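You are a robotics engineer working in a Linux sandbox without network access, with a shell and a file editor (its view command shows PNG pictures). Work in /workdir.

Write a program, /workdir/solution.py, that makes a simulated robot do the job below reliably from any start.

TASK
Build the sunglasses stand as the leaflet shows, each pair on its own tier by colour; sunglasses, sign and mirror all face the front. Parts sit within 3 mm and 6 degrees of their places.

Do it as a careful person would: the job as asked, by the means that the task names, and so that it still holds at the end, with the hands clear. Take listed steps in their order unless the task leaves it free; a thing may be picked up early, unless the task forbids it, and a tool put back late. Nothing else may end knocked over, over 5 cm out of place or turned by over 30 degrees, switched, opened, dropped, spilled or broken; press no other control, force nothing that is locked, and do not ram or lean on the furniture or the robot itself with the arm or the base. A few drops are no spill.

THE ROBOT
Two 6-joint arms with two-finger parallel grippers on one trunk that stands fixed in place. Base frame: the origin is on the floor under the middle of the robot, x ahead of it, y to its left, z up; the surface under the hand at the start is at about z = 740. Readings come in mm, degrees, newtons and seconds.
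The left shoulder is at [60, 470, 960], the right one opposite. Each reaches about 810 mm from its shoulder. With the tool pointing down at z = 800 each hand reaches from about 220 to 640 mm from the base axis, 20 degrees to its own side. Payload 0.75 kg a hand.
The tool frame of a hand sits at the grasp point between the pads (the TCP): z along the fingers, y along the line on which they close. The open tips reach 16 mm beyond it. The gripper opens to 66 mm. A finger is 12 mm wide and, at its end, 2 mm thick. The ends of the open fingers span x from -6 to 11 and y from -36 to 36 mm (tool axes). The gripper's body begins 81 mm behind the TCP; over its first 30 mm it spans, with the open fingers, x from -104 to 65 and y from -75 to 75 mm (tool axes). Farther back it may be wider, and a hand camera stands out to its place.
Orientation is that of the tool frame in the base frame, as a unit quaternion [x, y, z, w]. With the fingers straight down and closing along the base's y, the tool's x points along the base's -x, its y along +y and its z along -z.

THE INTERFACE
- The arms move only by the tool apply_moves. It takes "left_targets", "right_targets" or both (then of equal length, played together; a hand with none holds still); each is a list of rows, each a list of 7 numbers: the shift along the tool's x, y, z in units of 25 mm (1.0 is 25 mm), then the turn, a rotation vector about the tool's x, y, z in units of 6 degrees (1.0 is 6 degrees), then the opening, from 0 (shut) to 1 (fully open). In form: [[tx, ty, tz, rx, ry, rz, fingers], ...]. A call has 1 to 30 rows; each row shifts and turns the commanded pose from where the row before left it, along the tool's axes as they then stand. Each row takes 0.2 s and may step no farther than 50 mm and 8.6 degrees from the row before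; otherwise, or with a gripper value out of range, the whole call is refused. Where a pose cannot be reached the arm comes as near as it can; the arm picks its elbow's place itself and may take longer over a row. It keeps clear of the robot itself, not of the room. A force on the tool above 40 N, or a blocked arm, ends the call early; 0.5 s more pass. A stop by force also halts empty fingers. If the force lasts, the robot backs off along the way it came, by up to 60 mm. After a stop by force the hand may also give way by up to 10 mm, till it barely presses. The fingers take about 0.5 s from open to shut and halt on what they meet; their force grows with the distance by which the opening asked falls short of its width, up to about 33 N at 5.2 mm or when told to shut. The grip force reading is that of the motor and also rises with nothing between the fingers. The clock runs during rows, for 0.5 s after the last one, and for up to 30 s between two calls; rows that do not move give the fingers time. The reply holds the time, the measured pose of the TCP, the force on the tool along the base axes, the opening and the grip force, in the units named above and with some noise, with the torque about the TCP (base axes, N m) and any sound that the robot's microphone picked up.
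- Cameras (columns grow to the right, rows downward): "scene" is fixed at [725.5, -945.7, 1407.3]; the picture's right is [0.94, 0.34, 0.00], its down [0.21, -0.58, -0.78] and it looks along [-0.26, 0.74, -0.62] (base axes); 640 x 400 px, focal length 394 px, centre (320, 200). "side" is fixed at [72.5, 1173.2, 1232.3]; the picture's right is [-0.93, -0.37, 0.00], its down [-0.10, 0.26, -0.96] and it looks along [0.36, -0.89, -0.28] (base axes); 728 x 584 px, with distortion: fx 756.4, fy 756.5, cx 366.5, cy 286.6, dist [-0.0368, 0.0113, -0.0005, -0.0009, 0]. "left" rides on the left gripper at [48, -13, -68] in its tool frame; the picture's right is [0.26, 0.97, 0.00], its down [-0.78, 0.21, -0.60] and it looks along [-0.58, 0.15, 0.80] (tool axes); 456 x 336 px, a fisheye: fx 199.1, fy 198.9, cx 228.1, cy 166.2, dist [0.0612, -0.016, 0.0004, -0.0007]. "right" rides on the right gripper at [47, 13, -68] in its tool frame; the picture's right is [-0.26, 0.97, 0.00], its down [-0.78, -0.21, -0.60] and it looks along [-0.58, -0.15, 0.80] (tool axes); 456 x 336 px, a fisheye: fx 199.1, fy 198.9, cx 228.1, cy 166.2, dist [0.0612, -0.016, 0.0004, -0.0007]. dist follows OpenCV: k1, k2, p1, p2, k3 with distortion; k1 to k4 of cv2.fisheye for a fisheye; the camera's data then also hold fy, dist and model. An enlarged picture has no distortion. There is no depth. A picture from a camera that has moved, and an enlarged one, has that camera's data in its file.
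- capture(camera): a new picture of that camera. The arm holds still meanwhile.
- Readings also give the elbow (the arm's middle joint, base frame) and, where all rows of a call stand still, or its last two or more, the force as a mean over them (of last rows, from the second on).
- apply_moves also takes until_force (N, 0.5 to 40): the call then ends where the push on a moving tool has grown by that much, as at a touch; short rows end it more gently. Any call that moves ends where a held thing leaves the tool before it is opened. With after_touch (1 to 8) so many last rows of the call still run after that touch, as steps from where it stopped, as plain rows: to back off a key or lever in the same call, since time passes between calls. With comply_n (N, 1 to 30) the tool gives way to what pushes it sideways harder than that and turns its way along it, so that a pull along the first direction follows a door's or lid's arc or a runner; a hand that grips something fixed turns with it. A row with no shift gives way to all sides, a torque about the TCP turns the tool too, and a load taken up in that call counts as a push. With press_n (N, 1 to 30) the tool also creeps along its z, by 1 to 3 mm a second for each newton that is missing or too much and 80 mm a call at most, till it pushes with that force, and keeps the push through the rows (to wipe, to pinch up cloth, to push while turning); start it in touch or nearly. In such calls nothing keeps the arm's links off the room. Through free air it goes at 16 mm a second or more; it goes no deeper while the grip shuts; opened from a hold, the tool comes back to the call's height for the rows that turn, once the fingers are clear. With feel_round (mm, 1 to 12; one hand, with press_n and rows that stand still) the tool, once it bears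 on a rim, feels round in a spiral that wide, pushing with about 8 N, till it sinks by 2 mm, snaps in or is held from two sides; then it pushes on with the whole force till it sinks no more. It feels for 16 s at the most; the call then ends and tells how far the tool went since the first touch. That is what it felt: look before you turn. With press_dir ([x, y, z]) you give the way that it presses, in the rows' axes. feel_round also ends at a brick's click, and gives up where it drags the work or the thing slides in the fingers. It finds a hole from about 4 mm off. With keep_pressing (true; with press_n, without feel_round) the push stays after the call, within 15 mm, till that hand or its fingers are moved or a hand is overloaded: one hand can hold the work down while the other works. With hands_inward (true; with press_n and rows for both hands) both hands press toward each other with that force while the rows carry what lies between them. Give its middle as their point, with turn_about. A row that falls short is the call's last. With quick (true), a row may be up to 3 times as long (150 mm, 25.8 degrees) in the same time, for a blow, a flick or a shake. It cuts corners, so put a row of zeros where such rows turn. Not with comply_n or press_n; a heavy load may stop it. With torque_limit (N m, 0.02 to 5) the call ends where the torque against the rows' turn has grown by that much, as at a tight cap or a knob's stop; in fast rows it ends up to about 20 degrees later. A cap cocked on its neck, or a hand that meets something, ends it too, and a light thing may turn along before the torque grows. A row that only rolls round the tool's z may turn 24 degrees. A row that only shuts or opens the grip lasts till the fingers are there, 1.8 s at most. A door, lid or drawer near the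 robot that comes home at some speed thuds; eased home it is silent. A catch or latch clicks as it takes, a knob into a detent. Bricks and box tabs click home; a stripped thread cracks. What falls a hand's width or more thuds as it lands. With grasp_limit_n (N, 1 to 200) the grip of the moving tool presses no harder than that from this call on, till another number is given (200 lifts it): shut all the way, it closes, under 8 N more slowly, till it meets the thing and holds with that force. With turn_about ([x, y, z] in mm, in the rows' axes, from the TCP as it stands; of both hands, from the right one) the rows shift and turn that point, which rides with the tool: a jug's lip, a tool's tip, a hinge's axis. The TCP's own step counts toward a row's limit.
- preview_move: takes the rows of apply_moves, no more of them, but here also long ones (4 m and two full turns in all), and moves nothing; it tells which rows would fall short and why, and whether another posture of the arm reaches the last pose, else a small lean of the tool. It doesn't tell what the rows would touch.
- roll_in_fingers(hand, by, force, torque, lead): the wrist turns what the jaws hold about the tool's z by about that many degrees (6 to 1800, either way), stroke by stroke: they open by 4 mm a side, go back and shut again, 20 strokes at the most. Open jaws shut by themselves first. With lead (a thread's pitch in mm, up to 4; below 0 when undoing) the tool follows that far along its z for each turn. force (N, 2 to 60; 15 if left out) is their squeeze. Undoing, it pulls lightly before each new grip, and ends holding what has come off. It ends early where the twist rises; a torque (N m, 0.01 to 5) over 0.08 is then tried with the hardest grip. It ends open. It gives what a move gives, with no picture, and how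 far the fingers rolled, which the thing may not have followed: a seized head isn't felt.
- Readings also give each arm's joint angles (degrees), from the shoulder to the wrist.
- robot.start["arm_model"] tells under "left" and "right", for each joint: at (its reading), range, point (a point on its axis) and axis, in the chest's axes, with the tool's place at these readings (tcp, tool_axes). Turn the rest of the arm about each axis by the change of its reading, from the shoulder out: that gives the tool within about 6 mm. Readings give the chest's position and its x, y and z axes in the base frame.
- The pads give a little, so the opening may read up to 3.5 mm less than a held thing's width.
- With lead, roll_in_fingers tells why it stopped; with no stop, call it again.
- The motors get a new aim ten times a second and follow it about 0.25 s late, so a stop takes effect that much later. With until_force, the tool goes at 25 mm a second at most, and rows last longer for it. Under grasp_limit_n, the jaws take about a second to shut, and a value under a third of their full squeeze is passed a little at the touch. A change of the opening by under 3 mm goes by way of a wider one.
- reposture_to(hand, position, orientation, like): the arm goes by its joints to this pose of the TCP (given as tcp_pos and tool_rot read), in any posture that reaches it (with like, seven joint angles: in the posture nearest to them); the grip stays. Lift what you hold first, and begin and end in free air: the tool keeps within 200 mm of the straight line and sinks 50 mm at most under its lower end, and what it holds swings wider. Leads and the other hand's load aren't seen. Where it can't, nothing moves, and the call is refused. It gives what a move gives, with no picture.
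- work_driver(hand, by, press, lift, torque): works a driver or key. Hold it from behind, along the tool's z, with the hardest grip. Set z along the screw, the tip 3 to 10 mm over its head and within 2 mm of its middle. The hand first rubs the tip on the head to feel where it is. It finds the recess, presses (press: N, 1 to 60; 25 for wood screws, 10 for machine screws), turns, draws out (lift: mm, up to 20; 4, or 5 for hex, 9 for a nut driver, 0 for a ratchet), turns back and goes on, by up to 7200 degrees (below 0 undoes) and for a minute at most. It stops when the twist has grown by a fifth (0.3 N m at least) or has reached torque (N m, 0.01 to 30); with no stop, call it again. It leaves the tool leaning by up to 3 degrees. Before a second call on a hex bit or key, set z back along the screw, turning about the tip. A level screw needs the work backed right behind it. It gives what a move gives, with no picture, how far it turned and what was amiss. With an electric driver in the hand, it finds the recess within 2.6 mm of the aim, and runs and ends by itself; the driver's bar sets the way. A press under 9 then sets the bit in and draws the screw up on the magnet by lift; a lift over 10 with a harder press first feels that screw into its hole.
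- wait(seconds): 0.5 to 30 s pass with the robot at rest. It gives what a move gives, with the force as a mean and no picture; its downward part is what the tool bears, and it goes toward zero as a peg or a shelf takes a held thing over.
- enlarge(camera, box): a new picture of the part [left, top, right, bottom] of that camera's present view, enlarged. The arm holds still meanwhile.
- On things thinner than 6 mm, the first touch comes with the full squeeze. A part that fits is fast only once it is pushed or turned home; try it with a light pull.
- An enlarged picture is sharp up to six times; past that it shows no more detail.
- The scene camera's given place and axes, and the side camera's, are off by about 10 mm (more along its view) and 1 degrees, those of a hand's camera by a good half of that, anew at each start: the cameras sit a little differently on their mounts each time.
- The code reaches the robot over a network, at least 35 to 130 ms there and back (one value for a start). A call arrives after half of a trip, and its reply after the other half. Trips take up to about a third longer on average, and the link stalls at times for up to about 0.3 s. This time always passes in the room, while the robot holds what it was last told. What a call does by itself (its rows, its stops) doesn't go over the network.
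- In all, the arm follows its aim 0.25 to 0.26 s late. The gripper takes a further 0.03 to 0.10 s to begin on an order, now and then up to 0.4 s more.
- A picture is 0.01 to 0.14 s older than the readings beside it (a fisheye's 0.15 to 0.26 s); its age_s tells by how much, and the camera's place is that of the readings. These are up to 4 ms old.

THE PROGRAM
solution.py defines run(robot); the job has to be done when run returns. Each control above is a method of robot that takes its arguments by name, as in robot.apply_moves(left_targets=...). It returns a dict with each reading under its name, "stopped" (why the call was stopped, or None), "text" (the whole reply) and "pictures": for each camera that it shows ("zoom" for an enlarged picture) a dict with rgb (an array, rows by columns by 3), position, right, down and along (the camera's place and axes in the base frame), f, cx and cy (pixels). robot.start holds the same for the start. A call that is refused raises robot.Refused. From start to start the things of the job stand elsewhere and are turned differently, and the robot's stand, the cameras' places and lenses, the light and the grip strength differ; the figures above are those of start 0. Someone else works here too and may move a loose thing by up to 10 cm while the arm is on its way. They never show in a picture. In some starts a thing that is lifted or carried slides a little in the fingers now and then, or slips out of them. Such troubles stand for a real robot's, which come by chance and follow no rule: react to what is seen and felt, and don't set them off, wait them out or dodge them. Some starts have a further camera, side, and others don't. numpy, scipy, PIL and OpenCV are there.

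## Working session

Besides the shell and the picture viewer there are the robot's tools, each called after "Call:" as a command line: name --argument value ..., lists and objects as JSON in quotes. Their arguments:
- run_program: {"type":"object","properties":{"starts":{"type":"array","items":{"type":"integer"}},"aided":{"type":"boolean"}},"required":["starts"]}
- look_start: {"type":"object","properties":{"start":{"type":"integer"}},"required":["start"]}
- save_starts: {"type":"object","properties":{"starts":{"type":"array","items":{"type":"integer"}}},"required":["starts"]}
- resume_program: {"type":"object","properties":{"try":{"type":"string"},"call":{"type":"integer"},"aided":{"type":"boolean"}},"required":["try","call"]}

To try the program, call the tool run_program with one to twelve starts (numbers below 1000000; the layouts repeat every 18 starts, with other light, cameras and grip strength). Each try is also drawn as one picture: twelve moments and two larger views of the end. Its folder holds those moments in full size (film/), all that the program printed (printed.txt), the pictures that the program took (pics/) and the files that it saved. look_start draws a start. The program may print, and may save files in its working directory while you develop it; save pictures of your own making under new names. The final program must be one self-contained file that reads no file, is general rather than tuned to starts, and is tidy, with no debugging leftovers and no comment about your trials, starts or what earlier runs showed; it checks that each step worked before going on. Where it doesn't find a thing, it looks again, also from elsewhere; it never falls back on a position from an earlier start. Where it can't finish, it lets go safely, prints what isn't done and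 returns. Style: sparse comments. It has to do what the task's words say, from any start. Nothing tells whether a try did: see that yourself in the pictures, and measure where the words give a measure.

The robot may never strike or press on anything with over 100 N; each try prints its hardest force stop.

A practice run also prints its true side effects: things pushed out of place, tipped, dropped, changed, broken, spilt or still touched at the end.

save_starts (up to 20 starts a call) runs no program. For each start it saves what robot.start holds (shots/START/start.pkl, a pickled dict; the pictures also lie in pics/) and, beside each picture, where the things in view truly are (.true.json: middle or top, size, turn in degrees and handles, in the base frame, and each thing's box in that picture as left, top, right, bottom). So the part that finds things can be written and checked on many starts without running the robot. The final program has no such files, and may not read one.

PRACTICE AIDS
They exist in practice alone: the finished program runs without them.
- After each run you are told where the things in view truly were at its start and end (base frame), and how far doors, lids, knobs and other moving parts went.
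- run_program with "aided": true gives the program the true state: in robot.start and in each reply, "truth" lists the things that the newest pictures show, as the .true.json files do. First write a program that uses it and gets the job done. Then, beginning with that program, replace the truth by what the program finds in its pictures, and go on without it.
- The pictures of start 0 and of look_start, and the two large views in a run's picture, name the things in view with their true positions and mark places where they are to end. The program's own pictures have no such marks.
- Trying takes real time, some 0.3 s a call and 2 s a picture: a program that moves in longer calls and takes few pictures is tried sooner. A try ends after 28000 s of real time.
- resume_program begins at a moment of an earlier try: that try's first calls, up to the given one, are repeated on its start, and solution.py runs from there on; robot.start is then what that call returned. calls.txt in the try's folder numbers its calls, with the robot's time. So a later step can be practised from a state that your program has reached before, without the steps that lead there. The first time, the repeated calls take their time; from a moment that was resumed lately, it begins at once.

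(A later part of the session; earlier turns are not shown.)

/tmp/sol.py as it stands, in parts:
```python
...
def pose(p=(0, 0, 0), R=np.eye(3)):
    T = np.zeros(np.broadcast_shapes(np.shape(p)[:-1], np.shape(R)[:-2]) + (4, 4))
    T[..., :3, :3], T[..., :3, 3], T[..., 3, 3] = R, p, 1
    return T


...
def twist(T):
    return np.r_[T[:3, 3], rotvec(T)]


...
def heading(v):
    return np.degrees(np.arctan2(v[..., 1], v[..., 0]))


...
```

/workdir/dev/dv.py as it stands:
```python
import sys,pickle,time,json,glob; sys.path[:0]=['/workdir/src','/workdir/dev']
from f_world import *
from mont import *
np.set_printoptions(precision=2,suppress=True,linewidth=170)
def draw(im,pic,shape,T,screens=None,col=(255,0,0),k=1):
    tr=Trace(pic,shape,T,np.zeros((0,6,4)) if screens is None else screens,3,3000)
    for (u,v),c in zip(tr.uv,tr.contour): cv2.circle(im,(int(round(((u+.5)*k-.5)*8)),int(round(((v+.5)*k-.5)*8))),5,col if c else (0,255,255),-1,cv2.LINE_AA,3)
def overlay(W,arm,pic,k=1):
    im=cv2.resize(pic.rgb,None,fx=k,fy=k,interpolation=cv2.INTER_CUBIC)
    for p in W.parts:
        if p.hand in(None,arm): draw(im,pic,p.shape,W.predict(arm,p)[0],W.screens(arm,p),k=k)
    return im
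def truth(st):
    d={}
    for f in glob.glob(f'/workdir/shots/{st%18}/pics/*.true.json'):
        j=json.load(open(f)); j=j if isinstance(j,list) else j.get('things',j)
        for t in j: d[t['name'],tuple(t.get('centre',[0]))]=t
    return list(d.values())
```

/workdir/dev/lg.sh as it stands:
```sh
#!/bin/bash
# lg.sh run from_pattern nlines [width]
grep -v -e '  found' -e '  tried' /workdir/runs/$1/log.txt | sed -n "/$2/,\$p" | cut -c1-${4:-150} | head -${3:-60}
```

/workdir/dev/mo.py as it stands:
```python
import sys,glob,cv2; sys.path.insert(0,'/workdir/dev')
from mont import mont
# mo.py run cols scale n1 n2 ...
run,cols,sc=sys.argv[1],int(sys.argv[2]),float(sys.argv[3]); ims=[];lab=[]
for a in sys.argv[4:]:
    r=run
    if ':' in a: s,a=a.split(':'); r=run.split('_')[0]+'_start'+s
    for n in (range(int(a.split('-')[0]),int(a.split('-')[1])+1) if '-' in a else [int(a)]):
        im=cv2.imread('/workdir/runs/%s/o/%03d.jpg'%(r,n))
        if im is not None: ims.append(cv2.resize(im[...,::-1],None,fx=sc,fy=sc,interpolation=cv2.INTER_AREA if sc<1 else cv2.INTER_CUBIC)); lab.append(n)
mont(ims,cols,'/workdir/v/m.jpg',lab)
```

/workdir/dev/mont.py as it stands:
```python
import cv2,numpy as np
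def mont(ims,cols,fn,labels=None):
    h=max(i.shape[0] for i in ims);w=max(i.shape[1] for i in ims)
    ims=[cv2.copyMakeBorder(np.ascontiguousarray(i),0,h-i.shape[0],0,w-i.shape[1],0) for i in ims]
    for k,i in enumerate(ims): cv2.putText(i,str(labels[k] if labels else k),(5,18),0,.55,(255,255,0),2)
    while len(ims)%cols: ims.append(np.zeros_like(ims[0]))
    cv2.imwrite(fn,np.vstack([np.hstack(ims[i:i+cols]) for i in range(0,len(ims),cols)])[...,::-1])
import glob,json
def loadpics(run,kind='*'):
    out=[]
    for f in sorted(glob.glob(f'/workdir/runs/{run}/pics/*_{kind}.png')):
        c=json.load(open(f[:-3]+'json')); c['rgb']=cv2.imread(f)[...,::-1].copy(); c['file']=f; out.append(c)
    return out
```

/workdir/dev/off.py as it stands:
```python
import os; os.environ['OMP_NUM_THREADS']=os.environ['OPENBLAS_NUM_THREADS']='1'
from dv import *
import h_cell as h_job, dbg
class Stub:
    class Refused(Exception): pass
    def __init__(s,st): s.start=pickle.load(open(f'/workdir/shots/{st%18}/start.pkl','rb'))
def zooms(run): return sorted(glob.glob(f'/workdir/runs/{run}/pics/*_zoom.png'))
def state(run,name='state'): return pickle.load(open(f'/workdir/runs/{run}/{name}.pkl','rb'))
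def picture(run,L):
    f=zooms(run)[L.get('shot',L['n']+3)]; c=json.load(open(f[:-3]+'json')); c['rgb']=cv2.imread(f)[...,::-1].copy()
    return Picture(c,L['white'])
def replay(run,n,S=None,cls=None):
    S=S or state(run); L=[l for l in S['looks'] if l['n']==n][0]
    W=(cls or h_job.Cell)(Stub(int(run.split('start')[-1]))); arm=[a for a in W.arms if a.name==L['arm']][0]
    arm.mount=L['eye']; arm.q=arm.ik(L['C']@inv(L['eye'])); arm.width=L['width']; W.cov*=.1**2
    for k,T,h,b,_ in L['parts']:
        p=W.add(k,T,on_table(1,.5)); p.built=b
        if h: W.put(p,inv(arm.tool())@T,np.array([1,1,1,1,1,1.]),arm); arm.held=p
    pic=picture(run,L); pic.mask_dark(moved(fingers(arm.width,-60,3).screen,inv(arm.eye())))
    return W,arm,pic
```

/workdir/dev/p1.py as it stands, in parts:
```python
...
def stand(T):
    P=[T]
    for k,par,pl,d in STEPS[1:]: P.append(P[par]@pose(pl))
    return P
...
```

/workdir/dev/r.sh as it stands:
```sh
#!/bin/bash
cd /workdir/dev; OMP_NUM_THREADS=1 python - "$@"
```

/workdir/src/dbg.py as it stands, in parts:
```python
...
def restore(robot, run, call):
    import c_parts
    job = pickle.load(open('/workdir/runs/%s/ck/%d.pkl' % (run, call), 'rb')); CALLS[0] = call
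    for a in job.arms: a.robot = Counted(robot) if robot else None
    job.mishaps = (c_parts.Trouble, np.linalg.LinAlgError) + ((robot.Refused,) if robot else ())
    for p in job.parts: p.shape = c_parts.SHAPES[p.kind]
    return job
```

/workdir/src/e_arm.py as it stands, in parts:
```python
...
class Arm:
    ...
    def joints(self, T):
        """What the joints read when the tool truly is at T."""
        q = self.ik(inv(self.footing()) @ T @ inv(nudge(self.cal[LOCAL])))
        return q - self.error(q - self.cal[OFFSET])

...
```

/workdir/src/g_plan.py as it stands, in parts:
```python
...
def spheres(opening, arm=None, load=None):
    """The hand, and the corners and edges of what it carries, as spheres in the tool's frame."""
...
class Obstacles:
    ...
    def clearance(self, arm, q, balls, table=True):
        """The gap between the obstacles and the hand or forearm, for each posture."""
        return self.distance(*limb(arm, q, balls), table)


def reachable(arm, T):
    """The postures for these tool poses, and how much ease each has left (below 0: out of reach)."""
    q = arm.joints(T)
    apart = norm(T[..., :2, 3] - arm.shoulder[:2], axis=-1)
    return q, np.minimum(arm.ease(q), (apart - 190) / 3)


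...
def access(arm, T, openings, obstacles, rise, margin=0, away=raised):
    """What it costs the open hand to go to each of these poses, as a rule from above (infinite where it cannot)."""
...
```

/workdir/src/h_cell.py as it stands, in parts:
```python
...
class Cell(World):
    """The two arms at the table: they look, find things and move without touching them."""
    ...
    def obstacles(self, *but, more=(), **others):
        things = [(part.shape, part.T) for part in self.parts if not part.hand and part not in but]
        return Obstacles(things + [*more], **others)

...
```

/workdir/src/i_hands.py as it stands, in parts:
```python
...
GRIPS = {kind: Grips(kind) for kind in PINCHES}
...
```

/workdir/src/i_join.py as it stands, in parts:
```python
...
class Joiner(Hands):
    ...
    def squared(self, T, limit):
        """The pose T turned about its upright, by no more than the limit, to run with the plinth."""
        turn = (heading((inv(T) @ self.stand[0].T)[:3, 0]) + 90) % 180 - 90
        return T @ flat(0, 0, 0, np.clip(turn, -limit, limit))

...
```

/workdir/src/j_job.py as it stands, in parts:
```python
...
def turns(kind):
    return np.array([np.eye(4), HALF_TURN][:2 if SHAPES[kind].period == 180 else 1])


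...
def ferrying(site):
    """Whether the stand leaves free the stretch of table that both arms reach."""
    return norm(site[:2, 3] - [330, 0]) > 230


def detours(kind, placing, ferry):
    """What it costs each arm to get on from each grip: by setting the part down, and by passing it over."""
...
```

```bash
cd /workdir/dev; ./r.sh <<'EOF'
from off import *
np.set_printoptions(precision=2)
W=h_job.Cell(Stub(111))
for run in ['027_start99','028_start111','028_start116','028_start118','028_start121','028_start123']:
    S=state(run)
    for arm in W.arms:
        A=[];B=[];Q=[]
        for l in S['looks'][:500]:
            mv=[m for m in S['moves'] if m['look']==l['n']-1 and m['arm']==arm.name]
            if l['arm']==arm.name and mv:
                a,b=arm.fk(mv[-1]['q']),arm.fk(l['q']); d=(b-a)[:3,3]
                if norm(d)<5: A.append(np.c_[a[:3,:3],np.eye(3)]); B.append(d); Q.append(l['q']-mv[-1]['q'])
        A=np.array(A).reshape(-1,6);B=np.array(B).ravel()
        for _ in range(3):
            x=np.linalg.lstsq(A,B,rcond=None)[0]; r=B-A@x; k=abs(r)<4*1.48*np.median(abs(r)); A,B=A[k],B[k]
        print(run,arm.name[0],len(Q),'tool',x[:3],'base',x[3:],'res %.2f'%r.std(),'dq',np.median(Q,0))
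EOF
grep -n "" ../runs/028_start111/printed.txt | head -3; ls ../runs/028_start111/pics | sed -n 9,12p; ./r.sh <<'EOF'
import pickle
s=pickle.load(open('/workdir/shots/0/start.pkl','rb')); print(s['text'][:1500]); print(s.keys())
EOF
```

```text
027_start99 r 62 tool [-0.77  0.18 -0.18] base [-0.62 -0.4  -0.35] res 0.18 dq [-0.02 -0.05  0.1   0.05 -0.14 -0.12]
027_start99 l 417 tool [ 0.21 -0.78 -0.87] base [ 0.23  0.96 -0.89] res 0.17 dq [ 0.12 -0.29  0.54  0.08 -0.27  0.06]
028_start111 r 89 tool [ 0.82 -0.03 -0.23] base [ 0.72  0.14 -0.28] res 0.17 dq [-0.06  0.18 -0.35 -0.    0.24 -0.09]
028_start111 l 341 tool [-0.66  0.92 -1.12] base [-0.56 -0.96 -0.97] res 0.16 dq [-0.19  0.19 -0.37 -0.13  0.22 -0.06]
028_start116 r 124 tool [ 0.34  0.55 -0.36] base [ 0.37 -0.57 -0.33] res 0.15 dq [-0.08 -0.05  0.06  0.03 -0.04 -0.04]
028_start116 l 49 tool [-0.58  0.16 -1.09] base [-1.06  0.16 -0.9 ] res 0.13 dq [-0.14 -0.14  0.24 -0.06 -0.02 -0.1 ]
028_start118 r 145 tool [-0.82 -0.23 -0.58] base [-0.68  0.44 -0.52] res 0.18 dq [ 0.08 -0.07  0.09 -0.03 -0.02  0.08]
028_start118 l 110 tool [ 0.98 -0.09 -0.94] base [ 1.1   0.31 -0.93] res 0.16 dq [ 0.19 -0.06  0.27 -0.31 -0.07  0.5 ]
028_start121 r 55 tool [ 0.64 -0.37 -0.3 ] base [ 0.88  0.36 -0.35] res 0.17 dq [-0.01  0.12 -0.24 -0.06  0.08 -0.04]
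028_start121 l 263 tool [-0.12  0.99 -0.64] base [-0.21 -1.06 -0.93] res 0.16 dq [-0.14  0.48 -0.84  0.02  0.3  -0.11]
028_start123 r 76 tool [-0.22  0.35 -0.42] base [-0.46 -0.28 -0.39] res 0.18 dq [-0.04 -0.13  0.23  0.08 -0.1  -0.12]
028_start123 l 136 tool [ 0.13 -0.78 -0.63] base [ 0.1   0.77 -0.68] res 0.18 dq [ 0.09 -0.06  0.14  0.05 -0.05  0.08]
1:Setback: the yellow sunglasses does not go in
2:Setback: the yellow sunglasses does not go in
3:Setback: the yellow sunglasses does not go in
002_zoom.json
002_zoom.png
004_zoom.json
004_zoom.png
time_s: 0.0
left_tcp_pos: [351.5, -1.9, 959.0]
left_tool_rot: [0.004, 1.0, 0.008, -0.005]
left_force: [-0.7, -0.4, 0.0]
left_ft_torque: [-0.03, 0.02, -0.04]
left_grip_width: 66.1
left_grasp_force: 0.1
left_joint angles: [58.3, 47.3, 0.0, 35.3, 0.0, 98.5, 57.9]
left_elbow: [196.9, 246.1, 1117.8]
right_tcp_pos: [418.3, -422.1, 1063.2]
right_tool_rot: [-0.001, 1.0, 0.0, -0.006]
right_force: [-0.4, -0.2, -0.8]
right_ft_torque: [0.01, 0.03, -0.02]
right_grip_width: 66.3
right_grasp_force: 0.0
right_joint angles: [7.6, 0.9, 0.0, 88.4, 0.1, 91.5, 7.4]
right_elbow: [122.5, -462.7, 1258.6]
chest position: [-0.1, 0.0, 960.0]
chest axes: [[1.0, 0.0, 0.0], [0.0, 1.0, 0.0], [0.0, 0.0, 1.0]]
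dict_keys(['stopped', 'text', 'time_s', 'left_tcp_pos', 'left_tool_rot', 'left_force', 'left_ft_torque', 'left_grip_width', 'left_grasp_force', 'left_joint angles', 'left_elbow', 'right_tcp_pos', 'right_tool_rot', 'right_force', 'right_ft_torque', 'right_grip_width', 'right_grasp_force', 'right_joint angles', 'right_elbow', 'chest position', 'chest axes', 'pictures', 'arm_model'])
```

```bash
cd /workdir; python - <<'EOF'
import pickle
L=pickle.load(open('runs/006_start0/log.pkl','rb')); print(type(L), len(L)); 
x=L[0] if isinstance(L,list) else L; print(x.keys() if hasattr(x,'keys') else type(x))
EOF
grep -n "GRASP beam" runs/028_start115/log.txt | cut -c1-120; awk '/GRASP beam/{n++} n==2' runs/028_start115/log.txt | cut -c1-170 | head -14; echo ...; awk '/GRASP beam/{n++} n==4' runs/028_start115/log.txt | grep -v tried | cut -c1-150 | head -32
```

```text
204: 355 GRASP beam right 31 [ 370.8 -223.5  739.9] tilt 0.0 skew 0 at [0.  0.  7.5]
385: 677 GRASP beam right 94 [ 369.8 -385.2  740. ] tilt 0.0 skew 0 at [0.  0.  7.5]
400: 701 GRASP beam right 32 [ 371.4 -324.4  739.9] tilt 9.0 skew 0 at [0.  0.  7.5]
572: 922 GRASP beam right 216 [ 331.5 -401.8  751.5] tilt 1.0 skew 0 at [ 0.  42.   6.5]
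 677 GRASP beam right 94 [ 369.8 -385.2  740. ] tilt 0.0 skew 0 at [0.  0.  7.5]
 687 L115 r !beam[0.03 0.03 0.23 n477 s1.1] beam[0.65 0.52 0.93 n193 s1.4] cap[0.72 0.62 0.99 n76 s1.2]
 687   forget beam [ 369.8 -385.1  740. ]
 689   found 
 689   tried beam[ 331. -395.][0.56 0.48 0.93] beam[ 319. -393.][0.33 0.26 0.93] beam[ 296. -389.][0.31 0.19 0.85] beam[ 376. -407.][0.26 0.18 0.74] beam[ 278. -385.][0.2
 689   forget beam [ 369.8 -385.1  740. ]
 689 TROUBLE the beam is not where it was
 692 L116 r beam[0.64 0.51 0.93 n500 s1.0] cap[0.76 0.59 0.99 n229 s0.5] tbar[0.45 0.34 0.94 n123 s0.6] tbar[0.61 0.48 0.92 n126 s0.3] teal[0.70 0.66 0.88 n298 s1.7] !pos
 693   found beam[ 317. -400.] 0.67
 693   tried beam[ 318. -400.][0.63 0.50 0.89] beam[ 275. -391.][0.38 0.22 0.88] beam[ 308. -398.][0.44 0.21 0.89] beam[ 353. -407.][0.35 0.12 0.78] beam[ 239. -385.][0.3
 696 L117 r beam[0.71 0.42 0.99 n183 s1.9]
 698 L118 r beam[0.41 0.33 0.87 n373 s1.8]
 700 L119 r beam[0.54 0.39 0.99 n334 s0.8]
 701 IDENTIFY beam [1.18, 1.18, 1.59, 1.62] [ -0.    0.   -1.  750.1]
...
 922 GRASP beam right 216 [ 331.5 -401.8  751.5] tilt 1.0 skew 0 at [ 0.  42.   6.5]
 925 L161 r beam[0.53 0.22 0.93 n228 s1.1] !cap[0.56 0.49 0.97 n21 s0.6]
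 928 L162 r beam[0.40 0.26 0.99 n245 s1.2] !cap[0.58 0.47 0.95 n21 s1.0]
 929   at grip [1.  1.6 0.1]
 929   width 27.2 28
 931 L163 r beam[0.45 0.24 0.85 n199 s2.0] !cap[0.00 0.00 0.00 n0 s0.0]
 931   held [ 1.5 -0.2 -2.3 -0.1 -5.5  0.4]
 932 PASS beam right 32 gap 26.0 [516.6 -73.8 928.4] at [0.  0.  7.5]
 938 L164 r beam[0.38 0.31 0.83 n218 s0.8] tbar[0.64 0.48 0.89 n135 s1.0] tbar[0.59 0.57 0.92 n162 s0.6] mirror[0.48 0.43 0.89 n120 s1.8] !holder[0.20
 945 L165 l !beam[0.23 0.18 0.86 n450 s1.5] gbar[0.55 0.53 0.80 n423 s1.5] tbar[0.62 0.51 0.90 n206 s0.7] cap[0.58 0.47 0.96 n206 s0.7] post[0.57 0.39
 947 TROUBLE the beam does not show in the other hand
 947 CHECKPOINT 593 beam
 948 PASS beam right 32 gap 25.0 [469.7 -51.4 958.8] at [0.  0.  7.5]
 954 L166 r beam[0.31 0.29 0.80 n218 s1.0] tbar[0.69 0.53 0.89 n105 s0.5] mirror[0.53 0.42 0.97 n106 s1.6] holder[0.30 0.32 0.93 n89 s3.5] !pink[0.16 
 959 L167 l !beam[0.22 0.14 0.89 n500 s1.6] cap[0.61 0.54 0.97 n229 s0.6] gbar[0.60 0.53 0.85 n297 s1.1] !tbar[0.00 0.00 0.00 n0 s0.0] !post[0.00 0.00
 960 TROUBLE the beam does not show in the other hand
 961 CHECKPOINT 600 beam
 962 PASS beam right 32 gap 26.0 [ 485.2  -81.4 1009.1] at [0.  0.  7.5]
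 970 L168 r beam[0.34 0.33 0.81 n220 s0.7] tbar[0.55 0.48 0.80 n153 s1.1] mirror[0.57 0.43 0.92 n103 s1.3] !holder[0.22 0.18 0.67 n177 s2.5] pink[0.40
 976 L169 l !beam[0.24 0.18 0.83 n472 s1.2] gbar[0.60 0.54 0.90 n297 s0.4] tbar[0.61 0.49 0.94 n256 s0.8] post[0.56 0.44 0.91 n237 s0.5]
 977 TROUBLE the beam does not show in the other hand
 978 CHECKPOINT 607 beam
 979 PASS beam right 32 gap 26.0 [ 401.5  -76.9 1109.1] at [0.  0.  7.5]
 985 L170 r beam[0.37 0.34 0.84 n219 s0.7]
 989 L171 l !beam[0.34 0.18 0.99 n479 s1.5] tbar[0.44 0.44 0.98 n175 s1.1] gbar[0.55 0.51 0.89 n500 s1.9] post[0.64 0.34 0.95 n305 s1.4]
 991 TROUBLE the beam does not show in the other hand
 992 CHECKPOINT 614 beam
 992 PASS beam right 33 gap 26.0 [ 396.5  -72.9 1075.5] at [0.  0.  7.5]
 998 L172 r beam[0.37 0.29 0.85 n220 s0.8] !mirror[0.00 0.06 0.02 n50 s0.0] leaflet[0.69 0.53 0.96 n30 s0.2] !holder[0.00 0.06 0.12 n65 s0.0] pink[0.5
1003 L173 l !beam[0.25 0.21 0.83 n449 s1.4] cap[0.69 0.61 0.97 n129 s0.5] tbar[0.58 0.52 0.87 n140 s0.7] post[0.59 0.38 0.89 n238 s0.3]
1005 TROUBLE the beam does not show in the other hand
1005 CHECKPOINT 621 beamTraceback (most recent call last):
  File "<stdin>", line 2, in <module>
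FileNotFoundError: [Errno 2] No such file or directory: 'runs/006_start0/log.pkl'
```

```bash
cd /workdir; python dev/mo.py 028_start115 4 0.8 116 117 118 119 161 163 165 171; du -sh runs; df -h /workdir | tail -1
```

```text
3.7G	runs
/dev/vda        252G  5.2G   76G   7% /
```

View /workdir/v/m.jpg

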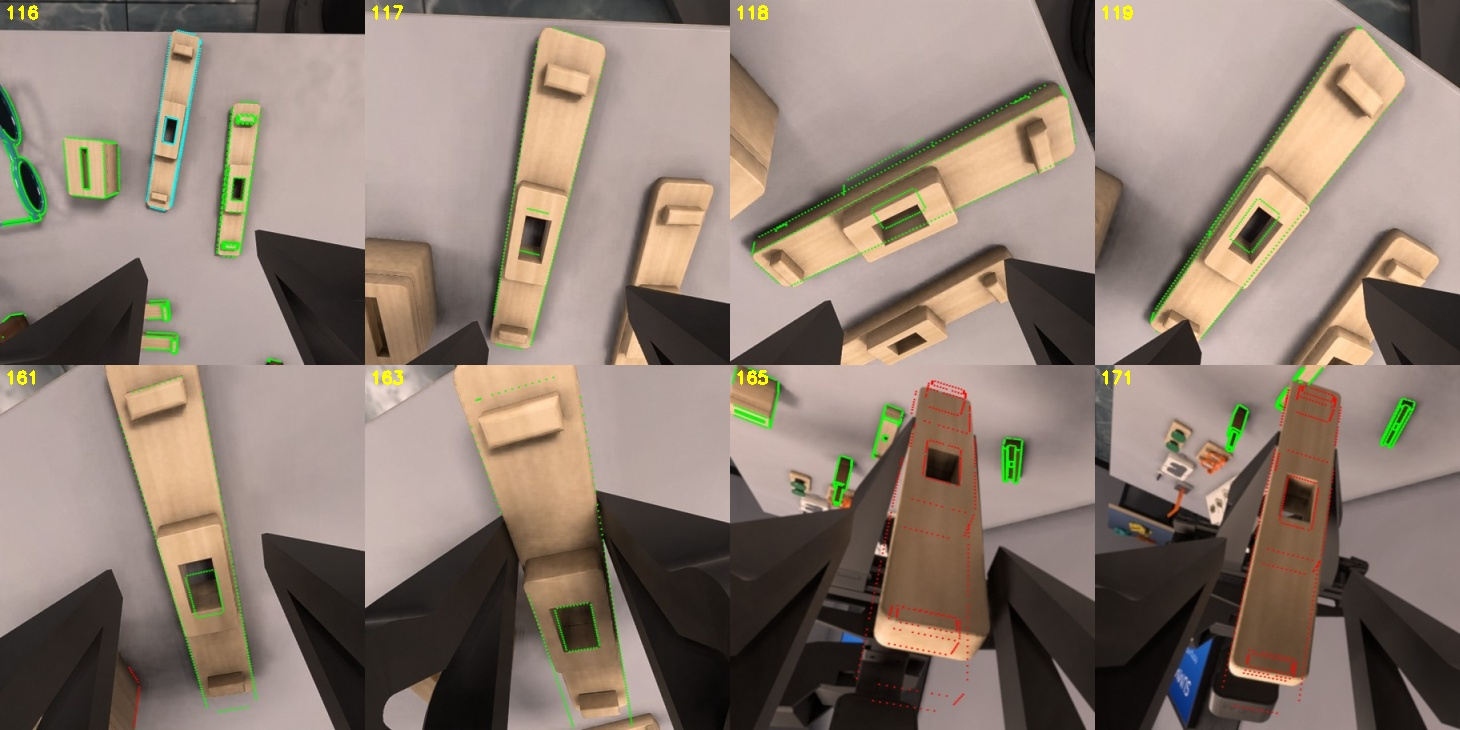

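```bash
cd /workdir; f=runs/028_start116/log.txt; grep -n -B7 -A12 "STOP" $f | grep -v tried | cut -c1-260 | head -24; echo; awk '/GRASP grooved/{n++} n==4' $f | grep -e GRASP -e held -e down -e over -e "try " -e "carry T" -e TROUBLE -e RESULT| cut -c1-170 | head -40
```

```text
401- 591 CHECKPOINT 383 beam
402- 592 GRASP beam right 94 [ 344.9 -309.6  739.9] tilt 0.0 skew 0 at [0.  0.  7.5]
403- 636 L105 r beam[0.52 0.36 0.99 n463 s0.9] beam[0.63 0.57 0.99 n312 s0.9]
404- 679 L106 r beam[0.57 0.43 0.99 n364 s1.1] beam[0.69 0.63 0.99 n198 s1.4]
405- 680   at grip [ 0.6  1.2 -0.2]
406- 682   width 26.9 28
407- 684   REPLY stopped in row 6 (right hand): the held thing left the tool; the commanded pose is now the measured one | right joints allow a turn about the tool's z of: [320.0, -20.0] stopped in row 6 (right hand): the held thing left the tool; the commande
408: 684 STOP stopped in row 6 (right hand): the held thing left the tool; the commanded pose is now the measured one []
409- 684 TROUBLE the right arm was stopped
410- 684   forget beam [ 345.8 -307.6  785. ]
411- 689 L107 r beam[0.71 0.50 0.93 n303 s0.7] tbar[0.63 0.56 0.96 n408 s0.9] beam[0.71 0.50 0.90 n81 s1.0] plinth[0.30 0.32 0.91 n59 s0.6] tbar[0.57 0.42 0.89 n204 s0.3] !cap[0.66 0.55 0.99 n22 s0.2]
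412- 690   found beam[ 346. -305.] 0.72
414- 693 L108 r beam[0.54 0.40 0.98 n309 s2.8]
415- 696 L109 r !beam[0.33 0.25 0.78 n402 s4.3]
416- 699 L110 r beam[0.52 0.38 0.98 n292 s1.4]
417- 699 IDENTIFY beam [0.95, 0.97, 1.31, 1.34] [  0.1  -0.   -1.  748.1]
418- 699 CHECKPOINT 402 beam
419- 699 GRASP beam right 154 [ 364.2 -254.4  740. ] tilt 18.0 skew 0 at [ 0.   0.  19.5]
420- 702 L111 r beam[0.55 0.43 0.96 n380 s1.2] beam[0.44 0.25 0.86 n265 s2.0]

 755 GRASP grooved bar right 122 [ 322.4 -544.2  740. ] tilt 0.0 skew 0 at [0. 0. 9.]
 763   held [-0.6 -0.1 -0.5  0.  -0.  -0.1]
 774   carry T [-0.6 -1.5  2.  -0.4  0.3 -0.1] [-0.8 -1.5  3.4]
 776   carry T [-0.1 -3.   2.9 -0.5  0.2  0.1] [1.2 1.  5.5]
 777   carry T [-0.1 -3.1  2.1 -0.5  0.3  0.2] [0.9 2.9 5.6]
 779   carry T [ 0.8 -2.6  1.4 -0.3  0.2  0.5] [-2.4  0.5  6.4]
 780   over [(np.float64(0.34), 115, array([-0.8,  1.5,  1.3])), (np.float64(0.56), 125, array([0. , 2.7, 8. ]))]
 780   try 0 False [0. 0.]
 781   down [-2.2 -2.8  1.  -0.1  0.4 -2.5]
 789   carry T [-0.3 -2.   2.  -0.1  0.3  0.1] [0.6 0.9 3.7]
 790   carry T [ 1.3 -2.3  2.7 -0.3  0.5  0.3] [-1.3  0.4  5.4]
 791   carry T [ 1.5 -2.4  2.3 -0.3  0.2  0.7] [0.9 2.3 5.7]
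 793   carry T [ 1.7 -2.6  1.3 -0.4  0.1  0.6] [0.1 3.6 7.7]
 794   over [(np.float64(0.4), 108, array([-0.8,  0.2,  0.9])), (np.float64(0.54), 113, array([1.1, 3. , 8. ]))]
 794   try 1 False [1.3 1.6]
 796   down [-1.1 -2.2  1.3 -0.5  0.5 -2.5]
 804   carry T [-0.2 -1.3  2.2 -0.1  0.2  0.3] [-0.7 -1.7  4.2]
 805   carry T [ 0.7 -2.9  2.7 -0.4  0.1  0.3] [-4.7 -4.4  3.1]
 807   carry T [ 1.1 -2.8  2.4 -0.4  0.3  0.2] [0.6 2.1 5.3]
 809   carry T [ 1.5 -2.6  1.6 -0.2  0.3  0.3] [-0.6  1.4  8.1]
 810   over [(np.float64(0.42), 117, array([-1. ,  0.2,  1.3])), (np.float64(0.56), 122, array([0.9, 3.1, 8. ]))]
 810   try 2 False [2.  2.5]
 812   down [-1.2 -2.2  1.4  0.1  0.7 -2.4]
 821   carry T [-0.3 -2.   2.4 -0.4  0.3  0. ] [0.8 0.9 4.3]
 823   carry T [-0.2 -2.4  2.3 -0.4  0.3  0. ] [-5.2 -5.4  4.6]
 825   carry T [ 0.2 -2.4  1.8 -0.4  0.3  0.5] [0.7 2.7 6.2]
 826   over [(np.float64(0.36), 105, array([-0.6, -0. ,  0.8])), (np.float64(0.51), 104, array([1.5, 4.1, 8.1]))]
 826   try 3 False [2.7 2.7]
 828   down [-1.  -2.3  1.  -0.4  0.4 -2.3]
 842   carry T [-0.3 -1.6  2.2 -0.6  0.2 -0.1] [1.6 1.5 4.3]
 844   carry T [ 0.9 -1.5  2.5 -0.4  0.1  0. ] [-3.5 -5.   3.1]
 845   carry T [ 0.7 -1.8  2.3 -0.4  0.   0. ] [-2.4 -1.6  4.1]
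 847   carry T [ 1.6 -1.9  1.8 -0.3  0.1  0.1] [-1.3 -0.4  6.7]
 851   over [(np.float64(0.38), 116, array([-0.5, -0.1,  0.3])), (np.float64(0.54), 113, array([1.9, 4. , 8.3]))]
 851   try 4 False [2.9 3.2]
 852   down [-0.4 -1.9  1.4 -0.2  0.5 -2.4]
 862   carry T [-0.8 -1.7  2.5 -0.2  0.1 -0.1] [-0.3  1.4  4.3]
 865   carry T [ 0.1 -1.7  2.8 -0.2  0.4  0. ] [-3.4 -2.9  3.6]
 867   carry T [ 0.8 -2.4  1.9 -0.4  0.4  0.1] [0.4 3.5 6.4]
 868   over [(np.float64(0.43), 115, array([-0.3,  0.3,  0.8])), (np.float64(0.51), 108, array([1.9, 3.9, 8.4]))]
```

```bash
cd /workdir; dev/lg.sh 028_start119 "GRASP temple" 26 170; echo; dev/lg.sh 028_start124 "STOP" 6 200;  grep -B6 -m1 "STOP" runs/028_start124/log.txt | cut -c1-330; grep -A3 IDENTIFY runs/028_start124/log.txt | cut -c1-150
```

```text
 308 GRASP temple bar right 415 [ 528.9 -412.8  740. ] tilt 45.0 skew 0 at [-30.    0.    7.5]
 310 L57 r tbar[0.76 0.57 0.98 n310 s0.4] cap[0.59 0.52 0.98 n62 s0.4]
 313 L58 r tbar[0.71 0.55 0.98 n290 s1.2] cap[0.55 0.45 0.98 n53 s0.3]
 313   at grip [ 1.1 -1.3  0.5]
 314   width 22.7 24
 316 L59 r tbar[0.69 0.54 0.96 n231 s0.9] cap[0.69 0.64 0.99 n168 s1.1]
 316   held [ 0.1 -0.2 -0.   0.5 -0.5  0. ]
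 317 PASS temple bar right 51 gap 19.0 [412.8 -14.3 957. ] at [0.  0.  7.5]
 323 L60 r tbar[0.63 0.55 0.96 n242 s1.1] !beam[0.00 0.00 0.00 n0 s0.0] !plinth[0.00 0.00 0.00 n0 s0.0] post[0.64 0.56 0.97 n111 s0.4] !sign[0.00 0.00 0.00 n0 s0.0] post[
 330 L61 l tbar[0.59 0.46 0.99 n310 s0.5] beam[0.69 0.50 0.83 n37 s0.3] plinth[0.57 0.51 0.97 n132 s1.2] post[0.62 0.50 0.94 n76 s0.7] sign[0.71 0.52 0.85 n41 s0.3] post[
 333 L62 l tbar[0.61 0.47 0.96 n310 s1.0] !beam[0.00 0.00 0.00 n0 s0.0] plinth[0.52 0.49 0.97 n106 s0.7] post[0.62 0.47 0.88 n42 s0.3] sign[0.73 0.51 0.75 n28 s0.2] post[
 336   at grip [ 1.1  0.1 -0.4]
 337   width 22.9 24
 343 L63 l tbar[0.61 0.52 0.95 n283 s0.6] !beam[0.00 0.00 0.00 n0 s0.0] plinth[0.48 0.40 0.94 n82 s0.4] post[0.60 0.48 0.90 n41 s0.3] sign[0.83 0.55 0.79 n42 s0.4] !post[
 344 TROUBLE there is no room to set the temple bar down
 345 CHECKPOINT 220 temple bar
 345 TROUBLE there is no room to set the temple bar down
 346 CHECKPOINT 221 temple bar
 347 TROUBLE there is no room to set the temple bar down
 348 TROUBLE there is no room to set the temple bar down
 349 CHECKPOINT 223 temple bar
 349 TROUBLE there is no room to set the temple bar down
 350 CHECKPOINT 224 temple bar
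 351 TROUBLE there is no room to set the temple bar down
 352 TROUBLE there is no room to set the temple bar down
 353 CHECKPOINT 226 temple bar

 423 STOP stopped in row 7 (right hand): the held thing left the tool; the commanded pose is now the measured one []
 423 TROUBLE the right arm was stopped
 424   forget beam [ 415.4 -277.7  783. ]
 428 L73 r beam[0.60 0.45 0.91 n500 s0.9] post[0.71 0.56 0.99 n197 s1.3] !post[0.00 0.00 0.00 n0 s0.0] !cap[0.00 0.00 0.00 n0 s0.0] tbar[0.69 0.48 0.94 n195 s0.4] !gbar[0.00 0.00 0.00 n0 s0.0]
 433 L74 r beam[0.64 0.43 0.98 n224 s1.8]
 436 L75 r !beam[0.37 0.35 0.82 n398 s1.2]
 411 GRASP beam right 95 [ 417.1 -276.   739.9] tilt 9.0 skew 0 at [0.  0.  7.5]
 417 L71 r beam[0.52 0.36 0.93 n466 s1.0] beam[0.51 0.50 0.92 n130 s0.5]
 420 L72 r beam[0.59 0.47 0.96 n339 s0.7]
 420   at grip [-1.   0.4  0. ]
 421   width 26.9 28
 423   REPLY stopped in row 7 (right hand): the held thing left the tool; the commanded pose is now the measured one | right joints allow a turn about the tool's z of: [320.0, -30.0] stopped in row 7 (right hand): the held thing left the tool; the commanded pose is now the measured one
 423 STOP stopped in row 7 (right hand): the held thing left the tool; the commanded pose is now the measured one []
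 438 IDENTIFY beam [1.04, 1.06, 1.25, 1.28] [ -0.    0.   -1.  748.8]
 438 CHECKPOINT 291 beam
 439 GRASP beam right 95 [ 417.1 -352.4  740. ] tilt 9.0 skew 0 at [0.  0.  7.5]
 442 L77 r beam[0.58 0.42 0.94 n463 s0.5] beam[0.50 0.40 0.76 n105 s0.9] post[0.85 0.59 0.98 n52 s0.2]
```

```bash
cd /workdir; f=runs/028_start116/log.txt; awk '/GRASP grooved/{n++} n==4' $f | sed -n 7,22p | cut -c1-200; awk '/GRASP temple/{n++} n==2' $f | grep -e RESULT -e "try " -e over | head -3 | cut -c1-200; n=$(awk '/GRASP grooved/{n++} n==4' $f | grep -o ' L[0-9]* ' | sed -n 4p | tr -d ' L'); python dev/mo.py 028_start116 4 0.85 $n $((n+1)) $((n+2)) $((n+3))
```

```text
 763   held [-0.6 -0.1 -0.5  0.  -0.  -0.1]
 767 L126 r gbar[0.61 0.58 0.96 n392 s2.5] beam[0.40 0.32 0.97 n192 s0.8] post[0.51 0.44 0.75 n82 s0.5] yellow[0.61 0.58 0.71 n260 s0.8] gbar[0.64 0.49 0.73 n125 s0.7] tbar[0.78 0.50 0.85 n30 s0.2] !b
 769   carry   [-0.  -0.2  0.6 -0.2 -0.1  0.1] [-3.1 -5.7  0.9]
 770   carry   [-1.  -0.9  1.8 -0.1  0.2  0.1] [0.3 0.1 1.6]
 771 L127 r gbar[0.54 0.44 0.96 n391 s0.6] beam[0.45 0.43 0.99 n178 s1.4] post[0.55 0.49 0.84 n121 s0.8] !gbar[0.00 0.00 0.00 n0 s0.0] yellow[0.67 0.33 0.66 n90 s1.2] plinth[0.54 0.47 0.97 n120 s1.1] 
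 771 CHECKPOINT 462 enter
 772   carry   [-1.   0.1  1.3 -0.3  0.2  0. ] [0.  0.9 1.6]
 773   carry   [-0.7  0.2  0.7 -0.2  0.1 -0.1] [0.7 0.6 2.1]
 774   carry T [-0.6 -1.5  2.  -0.4  0.3 -0.1] [-0.8 -1.5  3.4]
 776   carry T [-0.1 -3.   2.9 -0.5  0.2  0.1] [1.2 1.  5.5]
 777   carry T [-0.1 -3.1  2.1 -0.5  0.3  0.2] [0.9 2.9 5.6]
 779   carry T [ 0.8 -2.6  1.4 -0.3  0.2  0.5] [-2.4  0.5  6.4]
 780   over [(np.float64(0.34), 115, array([-0.8,  1.5,  1.3])), (np.float64(0.56), 125, array([0. , 2.7, 8. ]))]
 780   home 8.0
 780   try 0 False [0. 0.]
 781 L128 r gbar[0.56 0.53 0.96 n386 s0.3] beam[0.38 0.32 0.95 n141 s1.5] post[0.37 0.24 0.87 n118 s1.3] !gbar[0.00 0.00 0.00 n0 s0.0] yellow[0.63 0.43 0.64 n104 s0.9] plinth[0.50 0.45 0.97 n124 s0.7]
 750   over [(np.float64(0.47), 90, array([ 0.3, -0.2,  0. ])), (np.float64(0.33), 79, array([2.1, 1.8, 7.2]))]
 750   try 0 True [0. 0.]
 754   RESULT temple bar True 0.65 0.66 [ 0.3 -0.2 -0.3 -0.2 -0.4 -0.1]
```

View /workdir/v/m.jpg

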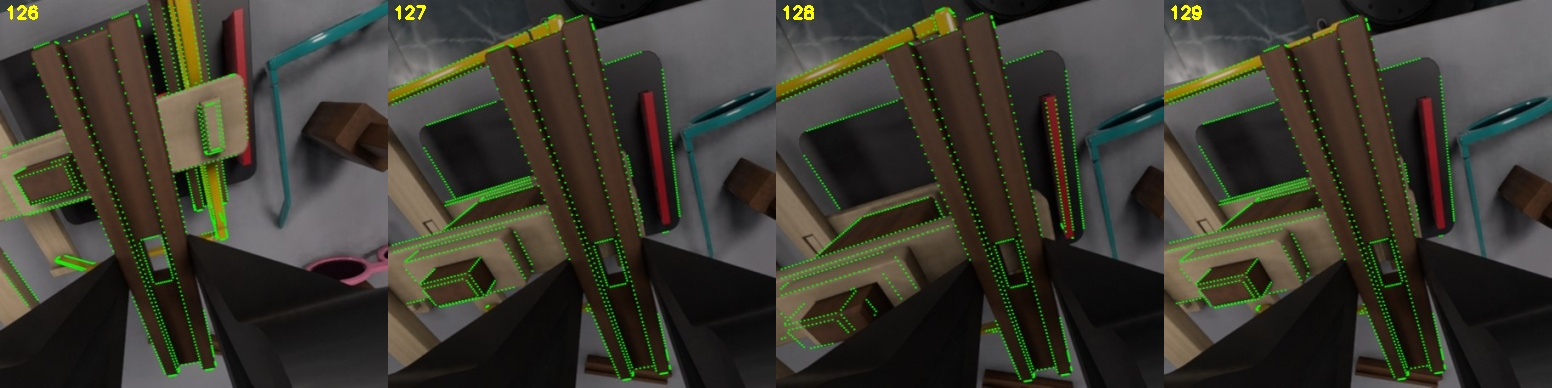

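```bash
cd /workdir; python dev/mo.py 028_start116 2 1.7 126 127; cd dev; ./r.sh <<'EOF'
from off import *
S=state('028_start116')
for l in S['looks']:
    if 119<=l['n']<=133 or l['n'] in(150,160,170):
        B=[(k,T) for k,T,h,b,_ in l['parts'] if b]
        pl=[T for k,T in B if k=='plinth'][0]; be=max([T for k,T in B if k=='beam'],key=lambda T:T[2,3]); po=[T for k,T in B if k=='post'][0]
        f=lambda T:twist(inv(pl)@(T if T[:3,0]@pl[:3,0]>0 else T@HALF_TURN))
        print(l['n'],'beam',f(be)-[0,26,114,0,0,0],'post',f(po)-[0,26,60,0,0,0],'plinth',pl[:3,3],heading(pl[:3,0]).round(1))
EOF
```

```text
119 beam [-0.57 -0.35 -0.06  0.74 -0.32  0.24] post [-0.1   0.    0.06  0.1  -0.23  0.04] plinth [ 320.48 -104.17  740.66] -176.7
120 beam [-0.59 -0.39 -0.05  0.24 -0.23  0.36] post [-0.26 -0.04  0.03  0.07 -0.17  0.05] plinth [ 320.49 -104.11  740.72] -176.7
121 beam [-0.68 -0.41 -0.05  0.22 -0.21  0.31] post [-0.34 -0.05  0.03  0.06 -0.18  0.03] plinth [ 319.03 -103.71  740.7 ] -176.8
122 beam [-0.74 -0.03 -0.04  0.06 -0.12 -0.02] post [-0.34 -0.03  0.02  0.02 -0.11 -0.07] plinth [ 318.86 -103.58  740.72] -176.7
123 beam [-0.74 -0.02 -0.04  0.06 -0.12 -0.02] post [-0.34 -0.03  0.02  0.02 -0.11 -0.07] plinth [ 318.91 -103.59  740.71] -176.7
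124 beam [-0.74 -0.02 -0.04  0.06 -0.12 -0.02] post [-0.34 -0.03  0.02  0.02 -0.11 -0.07] plinth [ 318.92 -103.58  740.71] -176.7
125 beam [-0.74 -0.02 -0.04  0.06 -0.12 -0.02] post [-0.34 -0.03  0.02  0.02 -0.11 -0.07] plinth [ 318.92 -103.58  740.71] -176.7
126 beam [-0.48  0.01 -0.04  0.04 -0.17 -0.01] post [-0.19 -0.03  0.    0.02 -0.13  0.19] plinth [ 319.08 -103.71  740.7 ] -176.7
127 beam [-0.47 -0.03 -0.01 -0.06 -0.05  0.05] post [-0.21 -0.12  0.   -0.02 -0.06  0.1 ] plinth [ 319.31 -103.81  740.68] -176.7
128 beam [-0.62 -0.02 -0.    0.02 -0.09  2.86] post [-0.28  0.04  0.02  0.02 -0.12  0.83] plinth [ 319.36 -104.23  740.7 ] -176.6
129 beam [-0.19 -0.05 -0.01 -0.03  0.12 -0.26] post [-0.13 -0.1  -0.01  0.03  0.05 -0.2 ] plinth [ 319.2  -104.06  740.61] -176.7
130 beam [-0.47 -0.16 -0.    0.1   0.    2.93] post [-0.2  -0.02  0.    0.12 -0.07  0.53] plinth [ 319.38 -104.29  740.66] -176.6
131 beam [ 0.09  0.   -0.01 -0.02  0.21  0.57] post [ 0.01 -0.04 -0.01  0.04  0.11 -0.13] plinth [ 319.41 -104.77  740.58] -176.7
132 beam [-0.14 -0.11 -0.02  0.08  0.1   2.64] post [-0.1   0.07 -0.    0.1   0.01  0.55] plinth [ 319.56 -104.75  740.66] -176.6
133 beam [ 0.23  0.12 -0.02 -0.02  0.22 -0.17] post [ 0.05  0.02 -0.02  0.04  0.11 -0.32] plinth [ 318.71 -105.32  740.48] -176.7
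150 beam [-0.33  0.13 -0.01  0.14  0.05  2.97] post [-0.16  0.21  0.01  0.09 -0.05  0.63] plinth [ 320.32 -106.84  740.41] -176.7
160 beam [ 0.14  0.1  -0.07  0.17  0.03  0.36] post [-0.1   0.19 -0.04  0.1   0.05 -0.27] plinth [ 321.87 -108.24  739.89] -176.5
170 beam [ 0.09  0.16  0.03 -0.07  0.07  0.41] post [-0.14  0.14  0.01 -0.04  0.06 -0.05] plinth [ 321.77 -108.81  740.21] -176.7
```

View /workdir/v/m.jpg

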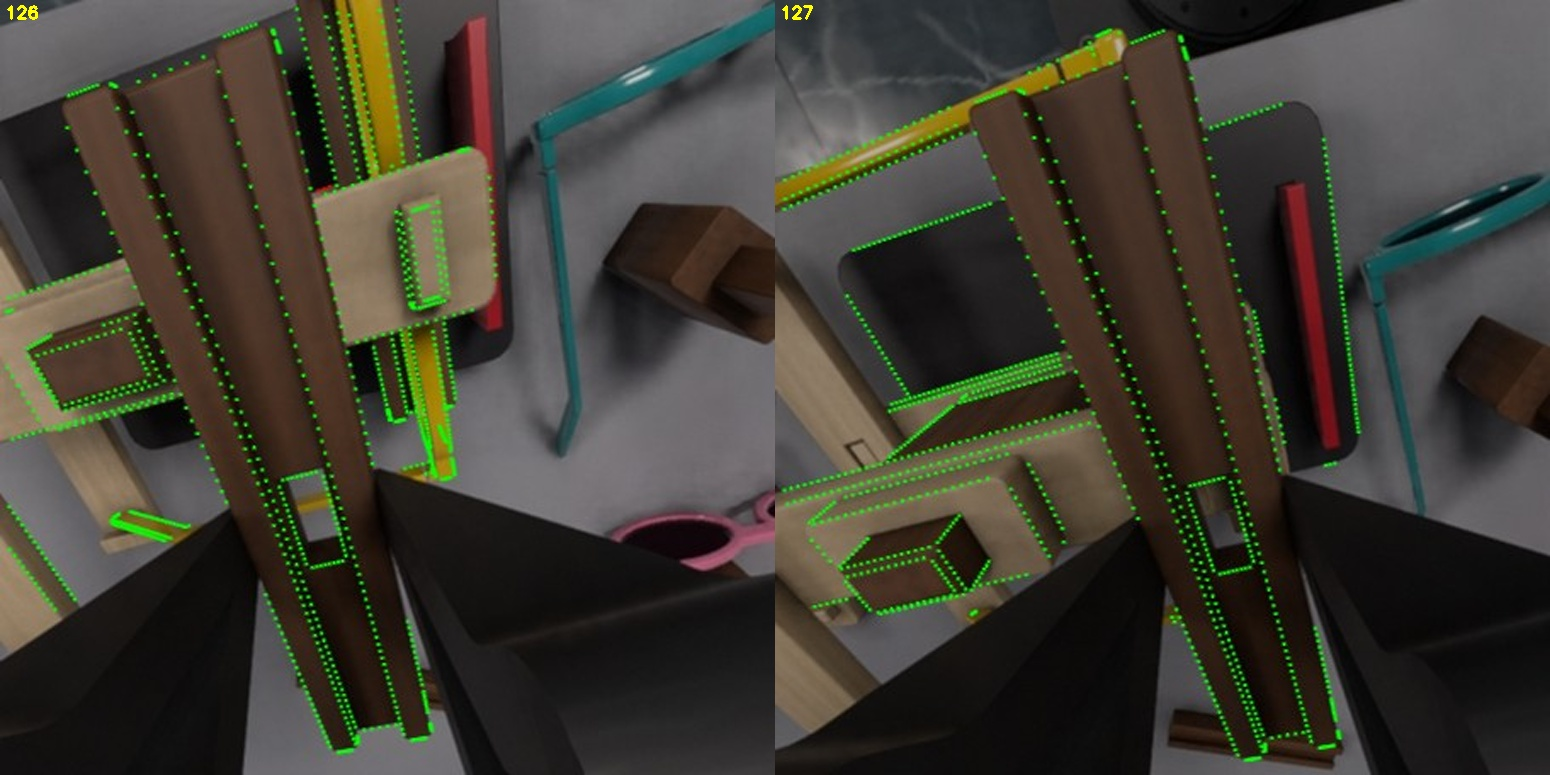

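```bash
cd /workdir/dev; ls ../runs/028_start121/ck | sort -n | tail -7 | head -2;  grep -A12 "PASS" ../runs/028_start121/log.txt | grep -e PASS -e CHECK | head -2; ./r.sh <<'EOF'
from off import *
import j_job as J
from j_job import *
for run,c in (('028_start119',220),('028_start121',sorted(int(f[:-4]) for f in os.listdir('../runs/028_start121/ck'))[-6])):
    W=dbg.restore(None,run,c); arm=[a for a in W.arms if a.held][0]; a=W.arms.index(arm); g=arm.grip
    kind,parent,place,depth=STEPS[len(W.stand)]; G=GRIPS[kind]; parent=W.stand[parent]
    place=(np.eye(4) if parent.T[:3,0]@W.stand[0].T[:3,0]>0 else HALF_TURN)@pose(place); goal=parent.T@place
    placing=W.placing(kind,goal,W.obstacles(),depth); parked,passed=detours(kind,placing,ferrying(W.site))
    T=goal@turns(kind)@inv(arm.held.T)
    print(run,arm.name,'g',g,'firm',G.firm[g],'upright',G.upright[g],'tilt',np.degrees(np.arctan2(G.poses[g][2,0],-G.poses[g][2,2])).round(),'placing',placing[a,g],placing.min(1),'parked',parked[a,g],'passed',passed[a,g])
    print(' held err',twist(pose(-PINCH)@arm.held.T@G.squared[g]@pose(PINCH)),'direct',access(arm,T,np.full(2,arm.wide),W.obstacles(),depth+30,-3),'ease',reachable(arm,T)[1],'wide',arm.wide, 'clear',W.obstacles().clearance(arm,arm.joints(T),spheres(arm.wide,arm),False))
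    print(' finite', [(int(np.degrees(np.arctan2(G.poses[i][2,0],-G.poses[i][2,2])).round()),int(placing[a,i])) for i in np.flatnonzero(np.isfinite(placing[a]))])
EOF
```

```text
1345.pkl
1353.pkl
1902 PASS temple bar right 53 gap 18.0 [459.7  17.6 955. ] at [0.  0.  7.5]
1926 CHECKPOINT 1376 temple bar
028_start119 left g 50 firm True upright True tilt 36.0 placing 30.90914536060449 [  inf 23.26] parked 73.25712811605638 passed 273.2571281160564
 held err [ 1.93  0.09 -0.61 -0.24  0.17  0.15] direct [inf inf] ease [-37.88  20.97] wide 38.0 clear [0.37 0.38]
 finite [(-27, 32), (-18, 29), (-9, 26), (0, 23), (9, 24), (18, 25), (27, 28), (36, 30), (-27, 32), (-18, 29), (-9, 26), (0, 23), (9, 24), (18, 25), (27, 28), (36, 30)]Traceback (most recent call last):
  File "<stdin>", line 5, in <module>
IndexError: list index out of range
```

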